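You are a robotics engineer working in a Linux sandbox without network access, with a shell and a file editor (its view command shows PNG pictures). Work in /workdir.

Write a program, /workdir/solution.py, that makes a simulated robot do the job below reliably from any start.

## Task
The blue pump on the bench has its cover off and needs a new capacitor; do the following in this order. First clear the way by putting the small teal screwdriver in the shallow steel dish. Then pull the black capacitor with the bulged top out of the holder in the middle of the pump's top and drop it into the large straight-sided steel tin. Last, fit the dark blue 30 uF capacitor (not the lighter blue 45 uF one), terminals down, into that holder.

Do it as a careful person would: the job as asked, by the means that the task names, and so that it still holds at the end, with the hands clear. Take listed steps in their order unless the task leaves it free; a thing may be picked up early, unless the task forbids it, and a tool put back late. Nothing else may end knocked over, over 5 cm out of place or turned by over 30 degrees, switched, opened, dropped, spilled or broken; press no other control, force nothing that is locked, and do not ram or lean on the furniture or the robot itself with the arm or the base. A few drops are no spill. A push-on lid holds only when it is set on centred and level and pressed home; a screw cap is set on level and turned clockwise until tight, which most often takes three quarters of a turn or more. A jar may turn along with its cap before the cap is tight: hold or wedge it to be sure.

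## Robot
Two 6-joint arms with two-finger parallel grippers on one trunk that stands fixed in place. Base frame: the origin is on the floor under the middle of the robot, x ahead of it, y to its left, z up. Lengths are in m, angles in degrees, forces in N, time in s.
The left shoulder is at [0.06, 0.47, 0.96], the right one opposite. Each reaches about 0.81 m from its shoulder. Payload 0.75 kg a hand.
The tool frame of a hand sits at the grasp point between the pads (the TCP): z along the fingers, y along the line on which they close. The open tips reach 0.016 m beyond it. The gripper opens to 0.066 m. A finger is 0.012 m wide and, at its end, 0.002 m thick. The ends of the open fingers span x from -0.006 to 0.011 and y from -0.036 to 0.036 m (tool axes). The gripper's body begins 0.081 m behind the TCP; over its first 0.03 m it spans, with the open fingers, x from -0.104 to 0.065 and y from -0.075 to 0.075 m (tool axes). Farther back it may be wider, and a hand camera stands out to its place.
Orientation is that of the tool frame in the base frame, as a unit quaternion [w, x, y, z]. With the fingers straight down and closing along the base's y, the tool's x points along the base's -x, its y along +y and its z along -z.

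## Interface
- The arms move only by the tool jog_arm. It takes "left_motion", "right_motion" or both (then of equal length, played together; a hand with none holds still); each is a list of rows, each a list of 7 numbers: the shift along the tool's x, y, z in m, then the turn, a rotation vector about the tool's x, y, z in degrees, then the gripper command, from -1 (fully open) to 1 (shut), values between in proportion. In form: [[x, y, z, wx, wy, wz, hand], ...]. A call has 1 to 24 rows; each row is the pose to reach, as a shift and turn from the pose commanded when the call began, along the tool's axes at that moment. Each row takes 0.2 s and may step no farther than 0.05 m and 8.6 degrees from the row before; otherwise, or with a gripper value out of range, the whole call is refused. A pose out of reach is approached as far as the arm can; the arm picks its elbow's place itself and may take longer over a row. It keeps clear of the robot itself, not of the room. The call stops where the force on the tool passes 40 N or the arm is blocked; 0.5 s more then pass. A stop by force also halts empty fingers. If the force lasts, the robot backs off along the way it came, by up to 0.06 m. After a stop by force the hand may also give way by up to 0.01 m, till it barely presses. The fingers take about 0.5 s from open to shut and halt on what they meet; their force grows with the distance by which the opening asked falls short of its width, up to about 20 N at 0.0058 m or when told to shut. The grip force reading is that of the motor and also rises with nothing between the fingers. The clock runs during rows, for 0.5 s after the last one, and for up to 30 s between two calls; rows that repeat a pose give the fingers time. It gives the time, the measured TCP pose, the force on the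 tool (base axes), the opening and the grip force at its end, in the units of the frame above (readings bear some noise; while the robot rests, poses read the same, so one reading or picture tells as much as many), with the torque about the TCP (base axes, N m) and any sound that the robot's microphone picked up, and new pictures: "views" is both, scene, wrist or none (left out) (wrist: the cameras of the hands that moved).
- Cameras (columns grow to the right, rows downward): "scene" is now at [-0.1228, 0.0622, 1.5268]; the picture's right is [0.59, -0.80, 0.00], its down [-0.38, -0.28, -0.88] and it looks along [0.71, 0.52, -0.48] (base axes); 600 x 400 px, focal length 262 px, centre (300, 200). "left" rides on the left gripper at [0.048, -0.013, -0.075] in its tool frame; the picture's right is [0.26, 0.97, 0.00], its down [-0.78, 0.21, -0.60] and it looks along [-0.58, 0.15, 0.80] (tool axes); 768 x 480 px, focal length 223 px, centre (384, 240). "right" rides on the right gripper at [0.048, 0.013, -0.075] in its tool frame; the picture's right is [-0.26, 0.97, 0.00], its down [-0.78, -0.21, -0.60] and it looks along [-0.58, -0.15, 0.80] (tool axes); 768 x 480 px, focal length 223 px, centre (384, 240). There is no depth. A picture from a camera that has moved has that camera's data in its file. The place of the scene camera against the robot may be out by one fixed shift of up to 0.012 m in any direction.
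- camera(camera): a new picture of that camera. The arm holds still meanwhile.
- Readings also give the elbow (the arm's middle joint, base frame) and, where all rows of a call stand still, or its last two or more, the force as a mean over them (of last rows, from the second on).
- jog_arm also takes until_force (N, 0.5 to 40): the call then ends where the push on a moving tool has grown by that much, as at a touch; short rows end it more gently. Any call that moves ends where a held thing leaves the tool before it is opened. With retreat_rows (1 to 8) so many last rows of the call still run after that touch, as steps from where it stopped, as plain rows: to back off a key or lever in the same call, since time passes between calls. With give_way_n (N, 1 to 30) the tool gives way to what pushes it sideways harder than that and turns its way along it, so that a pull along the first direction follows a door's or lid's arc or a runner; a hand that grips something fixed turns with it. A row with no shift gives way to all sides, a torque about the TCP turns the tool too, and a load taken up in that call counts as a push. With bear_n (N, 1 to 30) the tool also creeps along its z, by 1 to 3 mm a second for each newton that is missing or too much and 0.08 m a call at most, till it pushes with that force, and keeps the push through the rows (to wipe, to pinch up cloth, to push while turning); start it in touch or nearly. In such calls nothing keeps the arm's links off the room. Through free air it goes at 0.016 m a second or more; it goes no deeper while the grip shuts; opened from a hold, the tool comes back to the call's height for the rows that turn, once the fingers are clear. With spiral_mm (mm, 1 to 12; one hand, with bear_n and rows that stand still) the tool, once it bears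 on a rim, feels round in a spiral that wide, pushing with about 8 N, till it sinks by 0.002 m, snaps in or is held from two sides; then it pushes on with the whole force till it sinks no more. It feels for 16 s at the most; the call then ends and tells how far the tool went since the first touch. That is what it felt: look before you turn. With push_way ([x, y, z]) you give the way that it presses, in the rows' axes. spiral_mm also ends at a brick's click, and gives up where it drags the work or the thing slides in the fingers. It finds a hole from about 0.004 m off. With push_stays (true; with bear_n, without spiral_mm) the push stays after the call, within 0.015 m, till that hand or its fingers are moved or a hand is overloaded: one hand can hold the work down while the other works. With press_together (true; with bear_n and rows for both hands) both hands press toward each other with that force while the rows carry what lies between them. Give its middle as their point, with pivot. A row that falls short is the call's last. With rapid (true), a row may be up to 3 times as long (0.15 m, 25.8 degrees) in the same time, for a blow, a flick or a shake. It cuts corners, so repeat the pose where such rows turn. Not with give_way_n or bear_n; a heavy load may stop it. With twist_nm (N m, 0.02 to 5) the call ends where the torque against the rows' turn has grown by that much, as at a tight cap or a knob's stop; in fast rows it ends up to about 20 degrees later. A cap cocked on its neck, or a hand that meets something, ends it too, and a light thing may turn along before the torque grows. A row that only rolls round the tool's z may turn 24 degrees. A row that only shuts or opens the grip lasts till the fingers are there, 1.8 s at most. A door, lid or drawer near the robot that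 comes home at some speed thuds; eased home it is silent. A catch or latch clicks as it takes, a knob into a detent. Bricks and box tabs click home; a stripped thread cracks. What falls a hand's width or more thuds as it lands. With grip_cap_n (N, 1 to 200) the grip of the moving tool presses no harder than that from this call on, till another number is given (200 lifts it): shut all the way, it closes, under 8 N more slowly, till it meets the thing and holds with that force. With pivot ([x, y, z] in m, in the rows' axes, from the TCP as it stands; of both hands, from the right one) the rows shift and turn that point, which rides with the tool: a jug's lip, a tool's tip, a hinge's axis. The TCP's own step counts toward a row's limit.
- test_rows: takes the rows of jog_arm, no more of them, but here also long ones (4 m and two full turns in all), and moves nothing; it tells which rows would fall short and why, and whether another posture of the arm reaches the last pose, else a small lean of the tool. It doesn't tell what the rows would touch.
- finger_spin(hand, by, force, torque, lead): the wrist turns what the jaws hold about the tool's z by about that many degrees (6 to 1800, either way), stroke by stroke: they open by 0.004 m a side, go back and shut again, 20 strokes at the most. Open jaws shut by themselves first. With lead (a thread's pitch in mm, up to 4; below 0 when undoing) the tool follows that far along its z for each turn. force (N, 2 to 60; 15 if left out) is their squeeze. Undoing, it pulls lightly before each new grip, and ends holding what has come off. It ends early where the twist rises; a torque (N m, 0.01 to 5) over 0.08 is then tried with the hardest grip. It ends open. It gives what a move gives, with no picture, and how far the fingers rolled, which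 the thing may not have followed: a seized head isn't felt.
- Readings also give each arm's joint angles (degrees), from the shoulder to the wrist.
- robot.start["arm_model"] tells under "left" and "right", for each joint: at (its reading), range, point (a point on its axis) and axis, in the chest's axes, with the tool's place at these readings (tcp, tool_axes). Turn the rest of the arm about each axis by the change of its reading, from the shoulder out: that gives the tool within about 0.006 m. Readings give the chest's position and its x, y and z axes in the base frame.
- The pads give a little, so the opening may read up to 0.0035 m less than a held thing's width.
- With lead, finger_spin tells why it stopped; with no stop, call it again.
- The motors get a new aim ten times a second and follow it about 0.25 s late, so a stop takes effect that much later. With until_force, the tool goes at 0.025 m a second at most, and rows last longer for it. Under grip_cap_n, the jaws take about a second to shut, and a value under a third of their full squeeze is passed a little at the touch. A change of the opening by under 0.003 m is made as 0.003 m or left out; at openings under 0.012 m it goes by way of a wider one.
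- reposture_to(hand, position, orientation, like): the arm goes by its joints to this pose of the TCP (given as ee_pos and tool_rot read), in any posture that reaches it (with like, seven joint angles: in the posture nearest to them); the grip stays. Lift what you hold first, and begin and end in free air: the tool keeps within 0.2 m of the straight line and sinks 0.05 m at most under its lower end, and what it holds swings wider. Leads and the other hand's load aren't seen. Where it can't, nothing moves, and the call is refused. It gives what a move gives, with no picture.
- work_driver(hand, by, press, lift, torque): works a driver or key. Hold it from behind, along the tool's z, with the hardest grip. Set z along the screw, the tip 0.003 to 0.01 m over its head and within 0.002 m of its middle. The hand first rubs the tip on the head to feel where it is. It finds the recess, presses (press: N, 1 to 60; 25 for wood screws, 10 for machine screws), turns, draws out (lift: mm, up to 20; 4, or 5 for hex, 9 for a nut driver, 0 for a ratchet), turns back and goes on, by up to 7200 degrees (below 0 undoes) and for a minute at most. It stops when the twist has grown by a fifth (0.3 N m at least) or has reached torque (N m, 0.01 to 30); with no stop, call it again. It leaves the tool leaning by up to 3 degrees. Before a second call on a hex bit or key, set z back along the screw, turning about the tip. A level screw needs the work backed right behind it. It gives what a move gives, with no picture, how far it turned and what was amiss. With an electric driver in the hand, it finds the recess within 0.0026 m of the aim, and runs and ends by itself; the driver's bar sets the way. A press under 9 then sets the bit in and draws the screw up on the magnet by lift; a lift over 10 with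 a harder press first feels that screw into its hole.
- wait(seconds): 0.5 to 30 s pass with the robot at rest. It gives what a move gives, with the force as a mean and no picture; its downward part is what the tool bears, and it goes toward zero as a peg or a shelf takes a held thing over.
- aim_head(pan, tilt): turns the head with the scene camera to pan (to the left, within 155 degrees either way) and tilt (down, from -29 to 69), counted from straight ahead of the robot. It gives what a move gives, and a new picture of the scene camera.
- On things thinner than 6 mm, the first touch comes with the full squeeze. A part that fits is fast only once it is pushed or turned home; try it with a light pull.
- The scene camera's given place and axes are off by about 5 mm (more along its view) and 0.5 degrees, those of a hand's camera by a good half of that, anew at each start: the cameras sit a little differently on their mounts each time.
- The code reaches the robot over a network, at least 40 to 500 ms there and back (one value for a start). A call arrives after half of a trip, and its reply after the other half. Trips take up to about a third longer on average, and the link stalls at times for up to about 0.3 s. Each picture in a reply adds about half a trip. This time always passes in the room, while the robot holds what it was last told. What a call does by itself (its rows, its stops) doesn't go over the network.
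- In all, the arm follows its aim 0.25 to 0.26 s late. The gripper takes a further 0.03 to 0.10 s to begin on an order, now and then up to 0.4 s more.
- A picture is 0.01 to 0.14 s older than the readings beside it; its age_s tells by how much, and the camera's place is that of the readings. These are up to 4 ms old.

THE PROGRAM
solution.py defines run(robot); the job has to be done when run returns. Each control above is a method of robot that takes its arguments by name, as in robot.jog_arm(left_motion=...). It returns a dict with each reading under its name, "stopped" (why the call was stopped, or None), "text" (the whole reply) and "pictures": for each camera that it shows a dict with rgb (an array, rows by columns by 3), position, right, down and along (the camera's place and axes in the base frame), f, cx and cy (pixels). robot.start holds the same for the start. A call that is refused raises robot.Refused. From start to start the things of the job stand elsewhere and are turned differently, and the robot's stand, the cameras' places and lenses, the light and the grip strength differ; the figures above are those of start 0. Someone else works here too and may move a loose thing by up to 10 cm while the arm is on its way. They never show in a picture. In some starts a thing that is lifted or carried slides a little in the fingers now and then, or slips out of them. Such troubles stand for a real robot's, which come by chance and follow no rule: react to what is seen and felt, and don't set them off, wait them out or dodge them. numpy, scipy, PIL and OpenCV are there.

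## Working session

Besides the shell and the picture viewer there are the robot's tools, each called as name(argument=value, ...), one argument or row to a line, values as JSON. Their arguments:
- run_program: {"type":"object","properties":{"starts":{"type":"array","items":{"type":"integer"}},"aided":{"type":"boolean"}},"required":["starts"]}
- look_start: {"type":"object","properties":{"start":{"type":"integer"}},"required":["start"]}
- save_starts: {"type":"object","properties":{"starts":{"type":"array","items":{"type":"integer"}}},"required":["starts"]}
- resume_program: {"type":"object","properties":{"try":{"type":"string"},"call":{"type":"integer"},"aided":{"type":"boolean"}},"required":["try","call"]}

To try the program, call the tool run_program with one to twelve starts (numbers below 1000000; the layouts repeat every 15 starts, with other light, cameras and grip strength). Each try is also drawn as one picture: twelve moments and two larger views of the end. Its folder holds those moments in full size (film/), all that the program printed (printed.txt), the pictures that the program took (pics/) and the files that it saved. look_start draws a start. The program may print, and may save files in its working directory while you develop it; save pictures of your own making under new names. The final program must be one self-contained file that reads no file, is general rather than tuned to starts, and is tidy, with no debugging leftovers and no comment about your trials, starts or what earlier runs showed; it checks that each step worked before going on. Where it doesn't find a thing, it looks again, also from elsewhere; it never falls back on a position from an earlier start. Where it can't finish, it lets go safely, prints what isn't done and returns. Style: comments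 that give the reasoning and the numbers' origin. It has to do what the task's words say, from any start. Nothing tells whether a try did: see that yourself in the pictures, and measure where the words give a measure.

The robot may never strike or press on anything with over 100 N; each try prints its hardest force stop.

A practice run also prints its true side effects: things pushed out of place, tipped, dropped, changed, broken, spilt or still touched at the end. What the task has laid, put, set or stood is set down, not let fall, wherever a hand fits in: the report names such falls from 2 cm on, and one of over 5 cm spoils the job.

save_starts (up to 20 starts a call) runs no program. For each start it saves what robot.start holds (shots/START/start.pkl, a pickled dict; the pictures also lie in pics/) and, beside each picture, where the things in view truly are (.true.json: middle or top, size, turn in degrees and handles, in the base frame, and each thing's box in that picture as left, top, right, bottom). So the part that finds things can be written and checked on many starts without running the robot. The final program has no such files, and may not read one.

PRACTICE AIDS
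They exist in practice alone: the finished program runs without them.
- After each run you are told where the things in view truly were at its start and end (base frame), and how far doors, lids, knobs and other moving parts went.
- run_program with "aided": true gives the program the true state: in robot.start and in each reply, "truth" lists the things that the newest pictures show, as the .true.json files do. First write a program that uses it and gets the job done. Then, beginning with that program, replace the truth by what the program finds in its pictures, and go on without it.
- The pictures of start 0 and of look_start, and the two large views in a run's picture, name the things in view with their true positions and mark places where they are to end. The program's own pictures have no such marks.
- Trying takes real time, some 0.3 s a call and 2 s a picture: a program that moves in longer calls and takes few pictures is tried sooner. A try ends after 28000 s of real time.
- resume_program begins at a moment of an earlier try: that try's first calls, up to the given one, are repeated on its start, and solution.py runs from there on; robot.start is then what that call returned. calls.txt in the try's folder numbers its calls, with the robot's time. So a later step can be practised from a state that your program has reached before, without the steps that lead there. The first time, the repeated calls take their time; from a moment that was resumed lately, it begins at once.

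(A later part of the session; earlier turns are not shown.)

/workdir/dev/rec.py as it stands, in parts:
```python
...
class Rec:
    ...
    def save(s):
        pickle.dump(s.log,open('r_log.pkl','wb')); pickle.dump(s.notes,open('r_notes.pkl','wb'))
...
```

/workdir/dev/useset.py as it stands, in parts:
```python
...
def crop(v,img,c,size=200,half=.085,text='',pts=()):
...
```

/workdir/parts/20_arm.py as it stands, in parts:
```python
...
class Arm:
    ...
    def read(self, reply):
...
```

run_program(
  starts=[300,301,302,303,304,305,306,307,308,309],
  aided=false,
)

```text
start 300: the program ran to its end; ended at 131 s after 90 calls; force stops 0; side effects: none; picture: runs/043_start300/film.png
truly, at the start (base frame, m): small screwdriver middle [0.321, 0.775, 1.1], turned -135.0 degrees; nut dish middle [0.375, 0.585, 0.801], turned -53.0 degrees; bulged capacitor middle [0.318, 0.841, 1.094], turned 175.0 degrees; scrap tin middle [0.53, 0.479, 0.825], turned -46.0 degrees; new dark blue thirty microfarad capacitor middle [0.532, 0.788, 0.822], turned -93.0 degrees; blue submersible pump middle [0.292, 0.87, 0.947], turned 135.0 degrees; blue pump cord middle [0.226, 1.003, 0.897]; blue pump plug middle [0.005, 1.065, 0.95], turned 135.0 degrees
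truly, at the end (base frame, m): small screwdriver middle [0.373, 0.585, 0.801], turned -77.0 degrees; nut dish middle [0.375, 0.585, 0.801], turned -53.0 degrees; bulged capacitor middle [0.534, 0.481, 0.829], turned 17.0 degrees; scrap tin middle [0.53, 0.479, 0.825], turned -46.0 degrees; new dark blue thirty microfarad capacitor middle [0.317, 0.843, 1.091], turned -130.0 degrees
truly, parts that move: vice jaw slides from 0 (shut) to 80 (open) mm: 0 at the start, 0 to 0 on the way, 0 at the end; vice screw bar turns from 0 (shut) to 200 (open) degrees: -0 at the start, -0 to -0 on the way, -0 at the end; blue pump impeller turns from 0 (shut) to 360 (open) degrees: -0 at the start, -0 to -0 on the way, -0 at the end; inner race of the new bearing turns from 0 (shut) to 360 (open) degrees: -0 at the start, -0 to -0 on the way, -0 at the end
All three steps are done.

start 301: the program ran to its end; ended at 386 s after 208 calls; force stops 0; side effects: none; picture: runs/043_start301/film.png
truly, at the start (base frame, m): small screwdriver middle [0.475, 0.021, 1.1], turned 180.0 degrees; nut dish middle [0.379, -0.133, 0.801], turned 3.0 degrees; bulged capacitor middle [0.52, 0.07, 1.094], turned 130.0 degrees; scrap tin middle [0.406, -0.333, 0.825], turned -50.0 degrees; new dark blue thirty microfarad capacitor middle [0.556, -0.172, 0.822], turned 130.0 degrees; vice jaw middle [0.42, -0.705, 0.85], slid to 0.0 (shut 0.0, open 0.08); blue pump cord middle [0.569, 0.25, 0.897]
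truly, at the end (base frame, m): small screwdriver middle [0.378, -0.133, 0.801], turned 138.0 degrees; nut dish middle [0.379, -0.133, 0.801], turned 3.0 degrees; bulged capacitor middle [0.389, -0.349, 0.832], turned 112.0 degrees; scrap tin middle [0.405, -0.333, 0.825], turned -50.0 degrees; new dark blue thirty microfarad capacitor middle [0.521, 0.071, 1.091], turned 14.0 degrees; blue pump plug middle [0.456, 0.45, 0.95], turned 90.0 degrees; oil jug middle [0.502, 0.55, 0.838], turned 90.0 degrees; blue pump cord middle [0.569, 0.25, 0.897]; vice jaw middle [0.42, -0.705, 0.85], slid to 0.0 (shut 0.0, open 0.08)
truly, parts that move: vice jaw slides from 0 (shut) to 80 (open) mm: 0 at the start, 0 to 0 on the way, 0 at the end; blue pump impeller turns from 0 (shut) to 360 (open) degrees: 0 at the start, 0 to 0 on the way, 0 at the end; orange breaker lever turns from -32 (shut) to 32 (open) degrees: -32 at the start, -32 to -32 on the way, -32 at the end; inner race of the new bearing turns from 0 (shut) to 360 (open) degrees: -0 at the start, -0 to -0 on the way, -0 at the end
Trying again, as the left arm was stopped in row 3 (left hand): the held thing left the tool; the commanded pose is now the measured one.
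Trying again, as the right arm was stopped in row 1 (right hand): the held thing left the tool; the commanded pose is now the measured one.
Trying again, as the right arm was stopped in row 3 (right hand): the held thing left the tool; the commanded pose is now the measured one.
All three steps are done.

start 302: the program ran to its end; ended at 207 s after 132 calls; force stops 0; side effects: none; picture: runs/043_start302/film.png
truly, at the start (base frame, m): small screwdriver middle [0.475, 0.121, 1.1], turned 180.0 degrees; nut dish middle [0.385, -0.02, 0.801], turned 90.0 degrees; bulged capacitor middle [0.52, 0.17, 1.094], turned 130.0 degrees; scrap tin middle [0.388, -0.198, 0.825], turned 20.0 degrees; new dark blue thirty microfarad capacitor middle [0.566, -0.114, 0.822], turned 161.0 degrees; vice jaw middle [0.42, -0.605, 0.85], slid to 0.0 (shut 0.0, open 0.08); blue pump cord middle [0.569, 0.35, 0.897]; vice screw bar middle [0.42, -0.68, 0.826], turned to -0.0 degrees (shut 0.0, open 200.0); blue submersible pump middle [0.522, 0.209, 0.947], turned 90.0 degrees
truly, at the end (base frame, m): small screwdriver middle [0.387, -0.021, 0.801], turned 144.0 degrees; nut dish middle [0.385, -0.02, 0.801], turned 90.0 degrees; bulged capacitor middle [0.397, -0.203, 0.829], turned 105.0 degrees; scrap tin middle [0.388, -0.198, 0.825], turned 20.0 degrees; new dark blue thirty microfarad capacitor middle [0.52, 0.169, 1.091], turned 143.0 degrees; blue pump capacitor holder top [0.52, 0.17, 1.049], turned 90.0 degrees; blue pump cord middle [0.569, 0.35, 0.897]; vice jaw middle [0.42, -0.605, 0.85], slid to 0.0 (shut 0.0, open 0.08); blue submersible pump middle [0.522, 0.209, 0.947], turned 90.0 degrees; oil jug middle [0.502, 0.65,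 0.838], turned 90.0 degrees; vice screw bar middle [0.42, -0.68, 0.826], turned to -0.0 degrees (shut 0.0, open 200.0)
truly, parts that move: vice jaw slides from 0 (shut) to 80 (open) mm: 0 at the start, 0 to 0 on the way, 0 at the end; vice screw bar turns from 0 (shut) to 200 (open) degrees: -0 at the start, -0 to -0 on the way, -0 at the end; blue pump impeller turns from 0 (shut) to 360 (open) degrees: 0 at the start, 0 to 0 on the way, 0 at the end; inner race of the new bearing turns from 0 (shut) to 360 (open) degrees: -0 at the start, -0 to -0 on the way, -0 at the end
All three steps are done.

start 303: the program ran to its end; ended at 279 s after 161 calls; force stops 0; side effects: none; picture: runs/043_start303/film.png
truly, at the start (base frame, m): small screwdriver middle [0.475, 0.021, 1.1], turned 180.0 degrees; nut dish middle [0.365, -0.116, 0.801], turned -84.0 degrees; bulged capacitor middle [0.52, 0.07, 1.094], turned 130.0 degrees; scrap tin middle [0.403, -0.315, 0.825], turned 131.0 degrees; new dark blue thirty microfarad capacitor middle [0.567, -0.152, 0.822], turned 26.0 degrees; vice jaw middle [0.42, -0.705, 0.85], slid to 0.0 (shut 0.0, open 0.08); blue pump cord middle [0.569, 0.25, 0.897]
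truly, at the end (base frame, m): small screwdriver middle [0.362, -0.114, 0.801], turned 143.0 degrees; nut dish middle [0.365, -0.116, 0.801], turned -84.0 degrees; bulged capacitor middle [0.402, -0.312, 0.829], turned 128.0 degrees; scrap tin middle [0.403, -0.315, 0.825], turned 131.0 degrees; new dark blue thirty microfarad capacitor middle [0.52, 0.071, 1.091], turned 9.0 degrees; blue pump plug middle [0.456, 0.45, 0.95], turned 90.0 degrees; oil jug middle [0.502, 0.55, 0.838], turned 90.0 degrees; blue pump cord middle [0.569, 0.25, 0.897]; vice jaw middle [0.42, -0.705, 0.85], slid to 0.0 (shut 0.0, open 0.08)
truly, parts that move: vice jaw slides from 0 (shut) to 80 (open) mm: 0 at the start, 0 to 0 on the way, 0 at the end; blue pump impeller turns from 0 (shut) to 360 (open) degrees: 0 at the start, 0 to 0 on the way, 0 at the end; orange breaker lever turns from -32 (shut) to 32 (open) degrees: -32 at the start, -32 to -32 on the way, -32 at the end
All three steps are done.

start 304: the program ran to its end; ended at 136 s after 99 calls; force stops 0; side effects: none; picture: runs/043_start304/film.png
truly, at the start (base frame, m): small screwdriver middle [0.525, 0.221, 1.1], turned 180.0 degrees; nut dish middle [0.435, 0.08, 0.801], turned 90.0 degrees; bulged capacitor middle [0.57, 0.27, 1.094], turned 130.0 degrees; scrap tin middle [0.476, -0.132, 0.825], turned -96.0 degrees; new dark blue thirty microfarad capacitor middle [0.575, 0.133, 0.822], turned 116.0 degrees; vice jaw middle [0.47, -0.505, 0.85], slid to 0.0 (shut 0.0, open 0.08); vice screw bar middle [0.47, -0.58, 0.826], turned to -0.0 degrees (shut 0.0, open 200.0); blue submersible pump middle [0.572, 0.309, 0.947], turned 90.0 degrees; blue pump cord middle [0.619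, 0.45, 0.897]
truly, at the end (base frame, m): small screwdriver middle [0.437, 0.073, 0.801], turned 165.0 degrees; nut dish middle [0.435, 0.08, 0.801], turned 90.0 degrees; bulged capacitor middle [0.476, -0.134, 0.829], turned 64.0 degrees; scrap tin middle [0.476, -0.132, 0.825], turned -96.0 degrees; new dark blue thirty microfarad capacitor middle [0.57, 0.27, 1.091], turned 57.0 degrees; blue pump capacitor holder top [0.57, 0.27, 1.049], turned 90.0 degrees; vice jaw middle [0.47, -0.505, 0.85], slid to 0.0 (shut 0.0, open 0.08); blue pump cord middle [0.619, 0.45, 0.897]; blue submersible pump middle [0.572, 0.309, 0.947], turned 90.0 degrees; vice screw bar middle [0.47, -0.58, 0.826], turned to -0.0 degrees (shut 0.0, open 200.0)
truly, parts that move: vice jaw slides from 0 (shut) to 80 (open) mm: 0 at the start, 0 to 0 on the way, 0 at the end; vice screw bar turns from 0 (shut) to 200 (open) degrees: -0 at the start, -0 to -0 on the way, -0 at the end; blue pump impeller turns from 0 (shut) to 360 (open) degrees: 0 at the start, 0 to 0 on the way, 0 at the end; inner race of the new bearing turns from 0 (shut) to 360 (open) degrees: -0 at the start, -0 to -0 on the way, -0 at the end
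All three steps are done.

start 305: the program ran to its end; ended at 139 s after 108 calls; force stops 0; side effects: none; picture: runs/043_start305/film.png
truly, at the start (base frame, m): small screwdriver middle [0.321, 0.775, 1.1], turned -135.0 degrees; nut dish middle [0.344, 0.594, 0.801], turned -47.0 degrees; bulged capacitor middle [0.318, 0.841, 1.094], turned 175.0 degrees; scrap tin middle [0.522, 0.502, 0.825], turned -53.0 degrees; new dark blue thirty microfarad capacitor middle [0.503, 0.655, 0.822], turned 116.0 degrees; blue submersible pump middle [0.292, 0.87, 0.947], turned 135.0 degrees; blue pump cord middle [0.226, 1.003, 0.897]; blue pump plug middle [0.005, 1.065, 0.95], turned 135.0 degrees
truly, at the end (base frame, m): small screwdriver middle [0.343, 0.592, 0.801], turned -68.0 degrees; nut dish middle [0.344, 0.594, 0.801], turned -47.0 degrees; bulged capacitor middle [0.522, 0.478, 0.832], turned 173.0 degrees; scrap tin middle [0.522, 0.5, 0.825], turned -53.0 degrees; new dark blue thirty microfarad capacitor middle [0.317, 0.842, 1.091], turned 157.0 degrees
truly, parts that move: blue pump impeller turns from 0 (shut) to 360 (open) degrees: 0 at the start, 0 to 0 on the way, 0 at the end; vice jaw slides from 0 (shut) to 80 (open) mm: 0 at the start, 0 to 0 on the way, 0 at the end
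Trying again, as the left arm was stopped in row 1 (left hand): the held thing left the tool; the commanded pose is now the measured one.
All three steps are done.

start 306: the program ran to its end; ended at 161 s after 102 calls; force stops 0; side effects: none; picture: runs/043_start306/film.png
truly, at the start (base frame, m): small screwdriver middle [0.525, 0.171, 1.1], turned 180.0 degrees; nut dish middle [0.459, 0.029, 0.801], turned -93.0 degrees; bulged capacitor middle [0.57, 0.22, 1.094], turned 130.0 degrees; scrap tin middle [0.419, -0.146, 0.825], turned 70.0 degrees; new dark blue thirty microfarad capacitor middle [0.608, 0.075, 0.822], turned -82.0 degrees; vice jaw middle [0.47, -0.555, 0.85], slid to 0.0 (shut 0.0, open 0.08); vice screw bar middle [0.47, -0.63, 0.826], turned to -0.0 degrees (shut 0.0, open 200.0); blue pump cord middle [0.619, 0.4, 0.897]; blue submersible pump middle [0.572, 0.259, 0.947], turned 90.0 degrees
truly, at the end (base frame, m): small screwdriver middle [0.461, 0.027, 0.801], turned 178.0 degrees; nut dish middle [0.459, 0.029, 0.801], turned -93.0 degrees; bulged capacitor middle [0.427, -0.122, 0.832], turned 98.0 degrees; scrap tin middle [0.419, -0.144, 0.825], turned 71.0 degrees; new dark blue thirty microfarad capacitor middle [0.569, 0.22, 1.091], turned -154.0 degrees; vice jaw middle [0.47, -0.555, 0.85], slid to 0.0 (shut 0.0, open 0.08); blue pump cord middle [0.619, 0.4, 0.897]; blue submersible pump middle [0.572, 0.259, 0.947], turned 90.0 degrees; vice screw bar middle [0.47, -0.63, 0.826], turned to -0.0 degrees (shut 0.0, open 200.0)
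truly, parts that move: vice jaw slides from 0 (shut) to 80 (open) mm: 0 at the start, 0 to 0 on the way, 0 at the end; vice screw bar turns from 0 (shut) to 200 (open) degrees: -0 at the start, -0 to -0 on the way, -0 at the end; blue pump impeller turns from 0 (shut) to 360 (open) degrees: 0 at the start, 0 to 0 on the way, -0 at the end
All three steps are done.

start 307: the program ran to its end; ended at 124 s after 93 calls; force stops 0; side effects: none; picture: runs/043_start307/film.png
truly, at the start (base frame, m): small screwdriver middle [0.392, 0.705, 1.1], turned -135.0 degrees; nut dish middle [0.428, 0.541, 0.801], turned 135.0 degrees; bulged capacitor middle [0.389, 0.771, 1.094], turned 175.0 degrees; scrap tin middle [0.604, 0.417, 0.825], turned -47.0 degrees; new dark blue thirty microfarad capacitor middle [0.576, 0.675, 0.822], turned -158.0 degrees; blue submersible pump middle [0.363, 0.8, 0.947], turned 135.0 degrees
truly, at the end (base frame, m): small screwdriver middle [0.426, 0.538, 0.801], turned -79.0 degrees; nut dish middle [0.428, 0.541, 0.801], turned 135.0 degrees; bulged capacitor middle [0.604, 0.415, 0.829], turned 1.0 degrees; scrap tin middle [0.604, 0.417, 0.825], turned -47.0 degrees; new dark blue thirty microfarad capacitor middle [0.391, 0.771, 1.091], turned -157.0 degrees; blue pump capacitor holder top [0.389, 0.771, 1.049], turned 135.0 degrees; blue submersible pump middle [0.363, 0.8, 0.947], turned 135.0 degrees
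truly, parts that move: vice jaw slides from 0 (shut) to 80 (open) mm: 0 at the start, 0 to 0 on the way, 0 at the end; inner race of the new bearing turns from 0 (shut) to 360 (open) degrees: -0 at the start, -0 to -0 on the way, -0 at the end; blue pump impeller turns from 0 (shut) to 360 (open) degrees: 0 at the start, 0 to 0 on the way, 0 at the end
All three steps are done.

start 308: the program ran to its end; ended at 168 s after 109 calls; force stops 0; side effects: none; picture: runs/043_start308/film.png
truly, at the start (base frame, m): small screwdriver middle [0.321, 0.775, 1.1], turned -135.0 degrees; nut dish middle [0.378, 0.617, 0.801], turned 61.0 degrees; bulged capacitor middle [0.318, 0.841, 1.094], turned 175.0 degrees; scrap tin middle [0.478, 0.453, 0.825], turned 165.0 degrees; new dark blue thirty microfarad capacitor middle [0.615, 0.694, 0.822], turned -110.0 degrees
truly, at the end (base frame, m): small screwdriver middle [0.378, 0.617, 0.801], turned -96.0 degrees; nut dish middle [0.378, 0.617, 0.801], turned 61.0 degrees; bulged capacitor middle [0.499, 0.464, 0.832], turned 11.0 degrees; scrap tin middle [0.479, 0.453, 0.825], turned 165.0 degrees; new dark blue thirty microfarad capacitor middle [0.318, 0.841, 1.091], turned -77.0 degrees; blue pump capacitor holder top [0.318, 0.841, 1.049], turned 135.0 degrees
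truly, parts that move: blue pump impeller turns from 0 (shut) to 360 (open) degrees: 0 at the start, 0 to 0 on the way, 0 at the end; vice jaw slides from 0 (shut) to 80 (open) mm: 0 at the start, 0 to 0 on the way, 0 at the end; inner race of the new bearing turns from 0 (shut) to 360 (open) degrees: -0 at the start, -0 to -0 on the way, -0 at the end
All three steps are done.

start 309: the program ran to its end; ended at 178 s after 112 calls; force stops 0; side effects: none; picture: runs/043_start309/film.png
truly, at the start (base frame, m): small screwdriver middle [0.475, 0.221, 1.1], turned 180.0 degrees; nut dish middle [0.369, 0.075, 0.801], turned -165.0 degrees; bulged capacitor middle [0.52, 0.27, 1.094], turned 130.0 degrees; scrap tin middle [0.399, -0.112, 0.825], turned 71.0 degrees; new dark blue thirty microfarad capacitor middle [0.568, 0.01, 0.822], turned -115.0 degrees; vice jaw middle [0.42, -0.505, 0.85], slid to 0.0 (shut 0.0, open 0.08); vice screw bar middle [0.42, -0.58, 0.826], turned to -0.0 degrees (shut 0.0, open 200.0); blue submersible pump middle [0.522, 0.309, 0.947], turned 90.0 degrees; blue pump cord middle [0.569, 0.45, 0.897]
truly, at the end (base frame, m): small screwdriver middle [0.371, 0.075, 0.801], turned -144.0 degrees; nut dish middle [0.369, 0.075, 0.801], turned -165.0 degrees; bulged capacitor middle [0.399, -0.111, 0.829], turned 70.0 degrees; scrap tin middle [0.399, -0.112, 0.825], turned 71.0 degrees; new dark blue thirty microfarad capacitor middle [0.519, 0.272, 1.091], turned -145.0 degrees; vice jaw middle [0.42, -0.505, 0.85], slid to 0.0 (shut 0.0, open 0.08); blue pump cord middle [0.569, 0.45, 0.897]; blue submersible pump middle [0.522, 0.309, 0.947], turned 90.0 degrees; vice screw bar middle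 [0.42, -0.58, 0.826], turned to -0.0 degrees (shut 0.0, open 200.0)
truly, parts that move: vice jaw slides from 0 (shut) to 80 (open) mm: 0 at the start, 0 to 0 on the way, 0 at the end; vice screw bar turns from 0 (shut) to 200 (open) degrees: -0 at the start, -0 to -0 on the way, -0 at the end; blue pump impeller turns from 0 (shut) to 360 (open) degrees: 0 at the start, 0 to 0 on the way, 0 at the end
All three steps are done.
```

View /workdir/runs/043_start301/film.png

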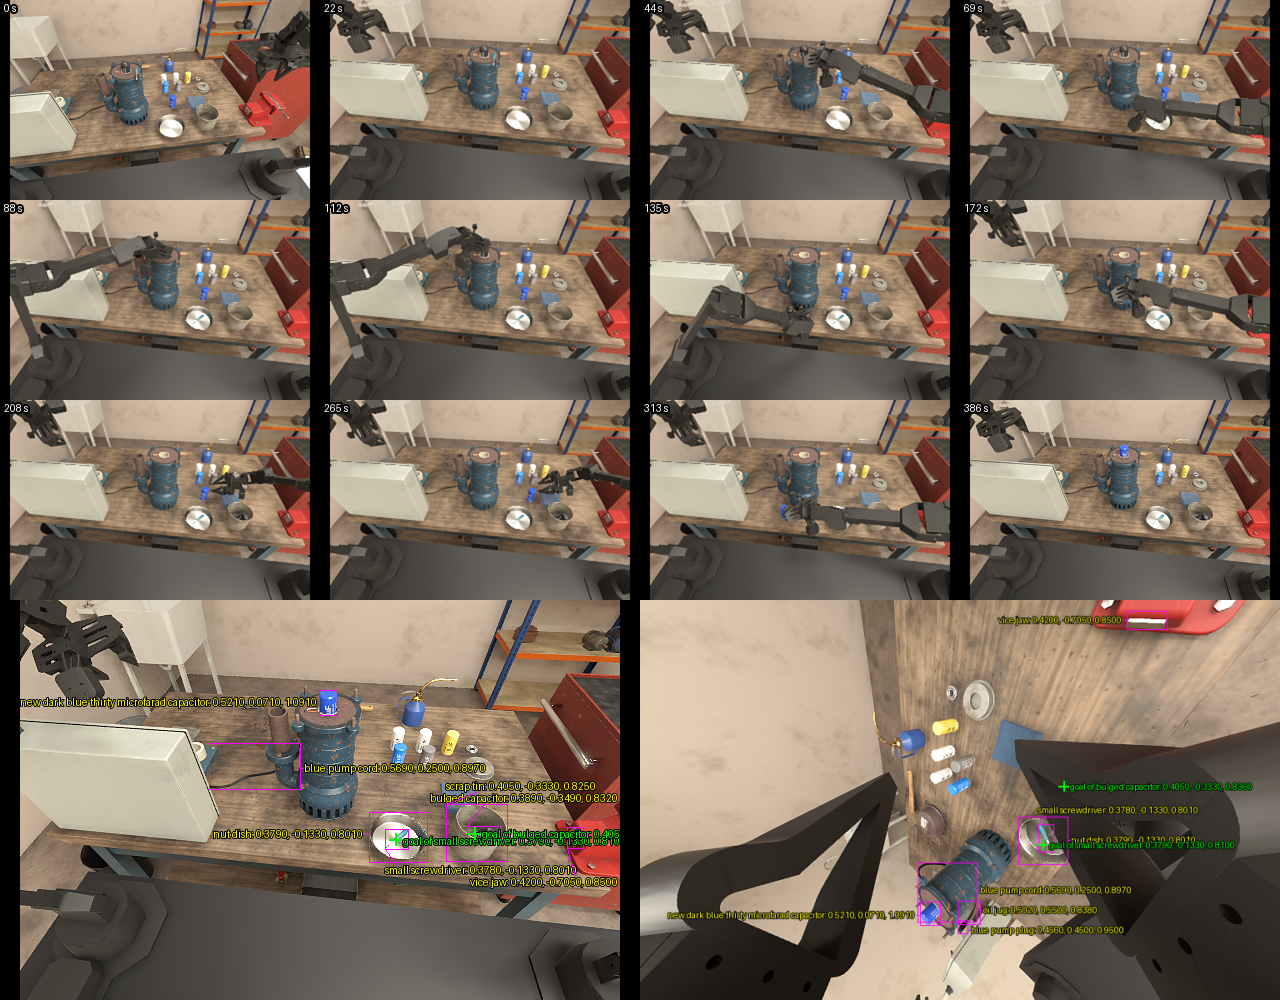

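```bash
cd /workdir && ls runs/043_start301 runs/043_start301/film; ls runs/043_start301/pics | tail; cat runs/043_start301/printed.txt; python3 -c "
from PIL import Image
import glob
for f in sorted(glob.glob('runs/043_start301/film/*')): print(f, Image.open(f).size)
print(Image.open('runs/043_start301/film.png').size)"
```

```text
runs/043_start301:
calls.txt
film
film.png
pics
printed.txt
solution.py

runs/043_start301/film:
00_0s.png
01_22s.png
02_44s.png
03_69s.png
04_88s.png
05_112s.png
06_135s.png
07_172s.png
08_208s.png
09_265s.png
10_313s.png
11_386s.png
231_left.json
231_left.png
233_left.json
233_left.png
236_left.json
236_left.png
238_left.json
238_left.png
243_left.json
243_left.png
Trying again, as the left arm was stopped in row 3 (left hand): the held thing left the tool; the commanded pose is now the measured one.
Trying again, as the right arm was stopped in row 1 (right hand): the held thing left the tool; the commanded pose is now the measured one.
Trying again, as the right arm was stopped in row 3 (right hand): the held thing left the tool; the commanded pose is now the measured one.
All three steps are done.
runs/043_start301/film/00_0s.png (640, 400)
runs/043_start301/film/01_22s.png (640, 400)
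runs/043_start301/film/02_44s.png (640, 400)
runs/043_start301/film/03_69s.png (640, 400)
runs/043_start301/film/04_88s.png (640, 400)
runs/043_start301/film/05_112s.png (640, 400)
runs/043_start301/film/06_135s.png (640, 400)
runs/043_start301/film/07_172s.png (640, 400)
runs/043_start301/film/08_208s.png (640, 400)
runs/043_start301/film/09_265s.png (640, 400)
runs/043_start301/film/10_313s.png (640, 400)
runs/043_start301/film/11_386s.png (640, 400)
(1280, 1000)
```

```bash
cd /workdir && cat > dev/endsheet.py <<'EOF'
import sys, glob, json, re
import numpy as np, cv2
from PIL import Image, ImageDraw
run=sys.argv[1]
dirs=sorted(glob.glob(f'runs/{run}_start*'))
tiles=[]
for d in dirs:
    f=sorted(glob.glob(d+'/film/*.png'))[-1]
    im=Image.open(f).convert('RGB')
    a=np.array(im)
    hsv=cv2.cvtColor(a,cv2.COLOR_RGB2HSV)
    m=((hsv[...,0]>108)&(hsv[...,0]<128)&(hsv[...,1]>130)&(hsv[...,2]>70)).astype(np.uint8)
    t=Image.new('RGB',(480,300))
    t.paste(im.resize((480,300)),(0,0))
    ImageDraw.Draw(t).text((3,3),d[-3:],fill='yellow')
    tiles.append(t)
W=4
sheet=Image.new('RGB',(480*W,300*((len(tiles)+W-1)//W)))
for i,t in enumerate(tiles): sheet.paste(t,(480*(i%W),300*(i//W)))
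sheet.save('pics/endsheet.png')
for d in dirs:
    print(d, [p.split('/')[-1] for p in sorted(glob.glob(d+'/pics/*.png'))][-4:], open(d+'/calls.txt').read().strip().split('\n')[-1][:100])
EOF
python3 dev/endsheet.py 043; cat runs/043_start300/pics/$(ls runs/043_start300/pics | grep json | tail -1)
```

```text
runs/043_start300 ['097_left.png', '100_left.png', '103_left.png', '107_left.png'] 90 130.9 s jog_arm
runs/043_start301 ['233_left.png', '236_left.png', '238_left.png', '243_left.png'] 208 385.7 s jog_arm
runs/043_start302 ['146_left.png', '149_left.png', '151_left.png', '155_left.png'] 132 207.2 s jog_arm
runs/043_start303 ['180_left.png', '182_left.png', '185_left.png', '189_left.png'] 161 279.4 s jog_arm
runs/043_start304 ['108_left.png', '110_left.png', '113_left.png', '117_left.png'] 99 135.7 s jog_arm
runs/043_start305 ['118_left.png', '120_left.png', '122_left.png', '127_left.png'] 108 139.3 s jog_arm
runs/043_start306 ['112_left.png', '114_left.png', '117_left.png', '122_left.png'] 102 160.5 s jog_arm
runs/043_start307 ['101_left.png', '103_left.png', '106_left.png', '110_left.png'] 93 124.1 s jog_arm
runs/043_start308 ['122_left.png', '124_left.png', '126_left.png', '131_left.png'] 109 167.7 s jog_arm
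runs/043_start309 ['125_left.png', '127_left.png', '130_left.png', '134_left.png'] 112 177.5 s jog_arm
{"position": [0.2607, 0.728, 1.2924], "right": [0.9556, -0.2211, 0.1949], "down": [-0.1421, -0.9252, -0.352], "along": [0.2582, 0.3087, -0.9154], "f": 223.0, "cx": 384.0, "cy": 240.0, "age_s": 0.101}
```

```bash
cd /workdir && cat > dev/endsheet.py <<'EOF'
import sys, glob
from PIL import Image, ImageDraw
run=sys.argv[1]
dirs=sorted(glob.glob(f'runs/{run}_start*'))
tiles=[]
for d in dirs:
    f=sorted(glob.glob(d+'/pics/*.png'))[-1]
    im=Image.open(f).convert('RGB')
    t=Image.new('RGB',(480,300))
    t.paste(im.resize((480,300)),(0,0))
    ImageDraw.Draw(t).text((3,3),d[-3:]+' '+f.split('/')[-1],fill='yellow')
    tiles.append(t)
W=4
sheet=Image.new('RGB',(480*W,300*((len(tiles)+W-1)//W)))
for i,t in enumerate(tiles): sheet.paste(t,(480*(i%W),300*(i//W)))
sheet.save('pics/endsheet2.png')
EOF
python3 dev/endsheet.py 043
```

```text
(no output)
```

View /workdir/pics/endsheet2.png

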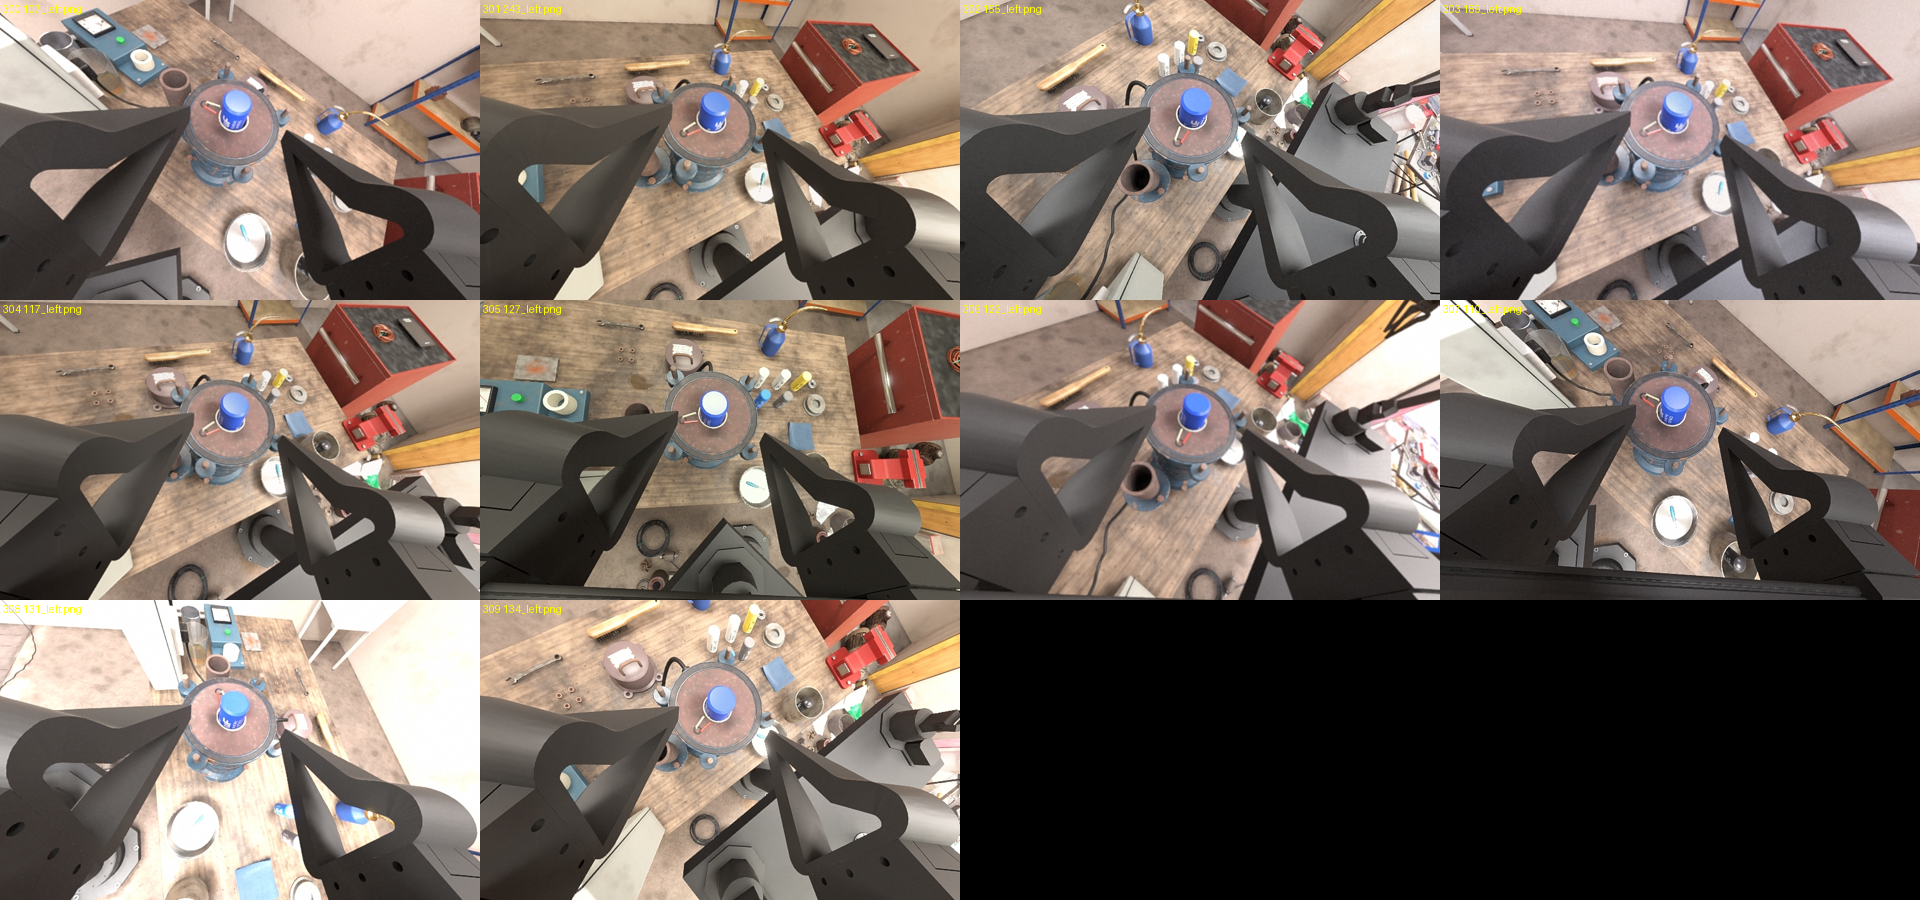

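View /workdir/pics/endsheet.png

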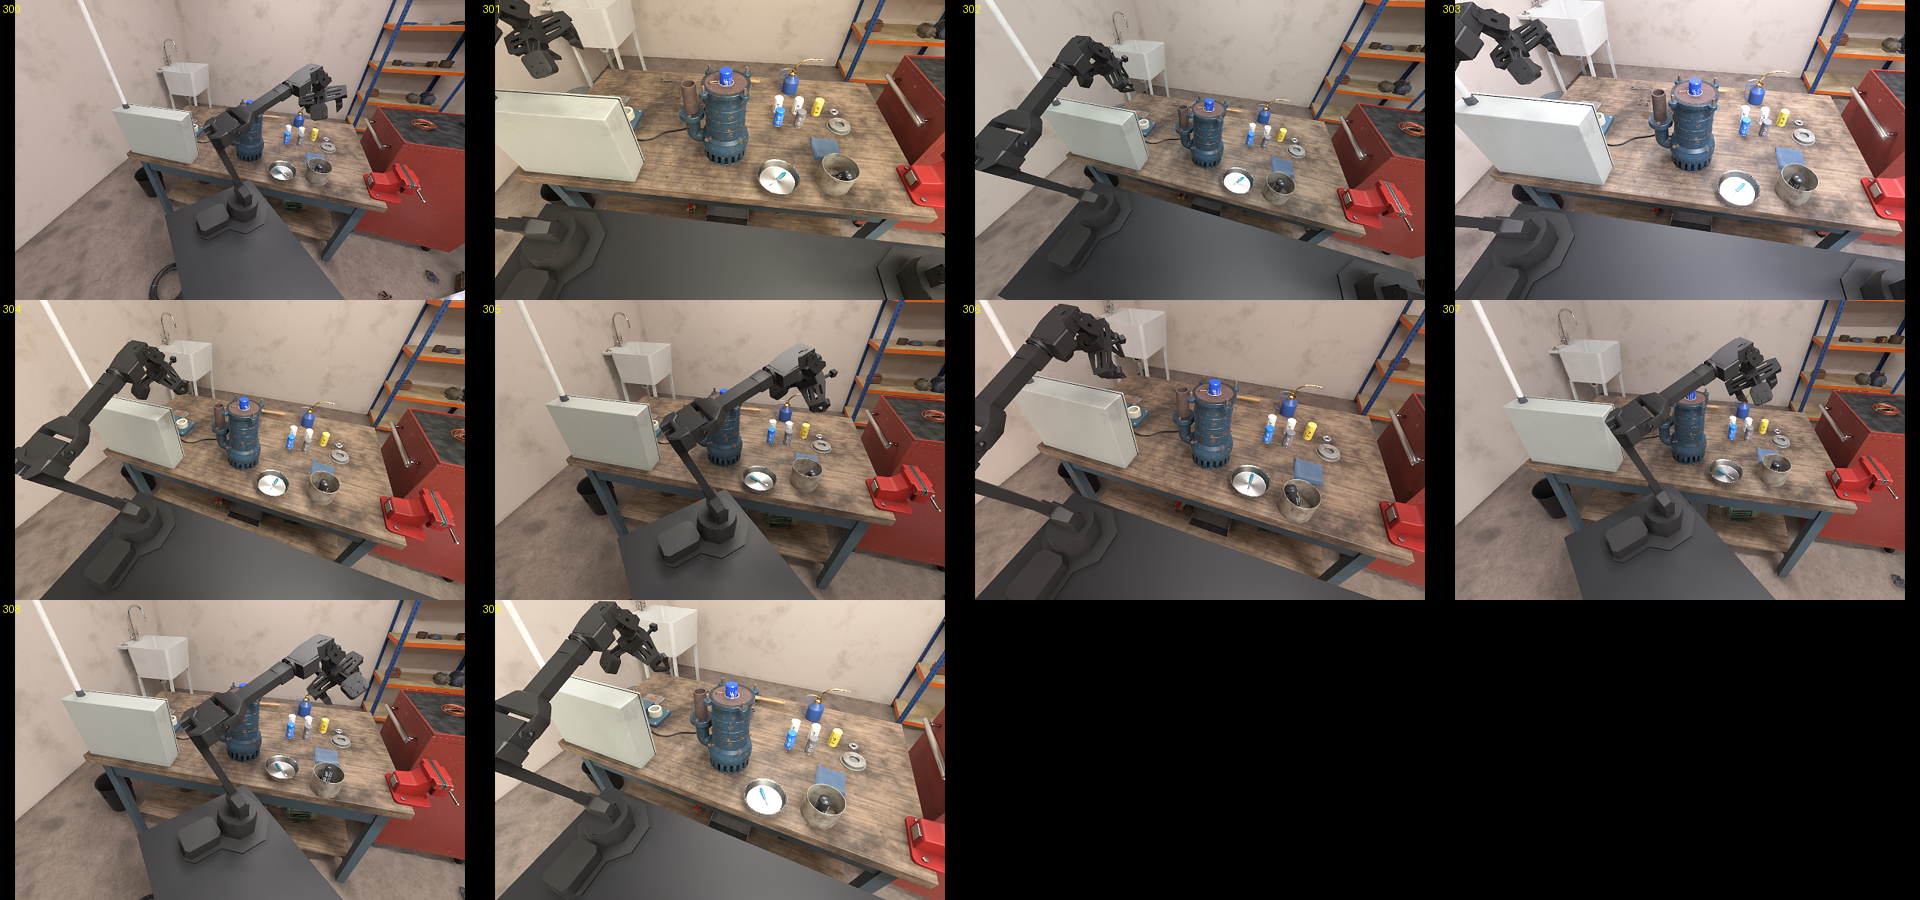

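```bash
cd /workdir && python3 - <<'EOF'
from PIL import Image
import glob
fs=sorted(glob.glob('runs/043_start305/pics/*.png'))[-3:]
sheet=Image.new('RGB',(1800,600))
for i,f in enumerate(fs):
    im=Image.open(f).convert('RGB')
    box=(274,90,474,290) if i==2 else (184,40,584,440)
    sheet.paste(im.crop(box).resize((600,600),Image.LANCZOS),(600*i,0))
sheet.save('pics/z305.png')
EOF
```

```text
(no output)
```

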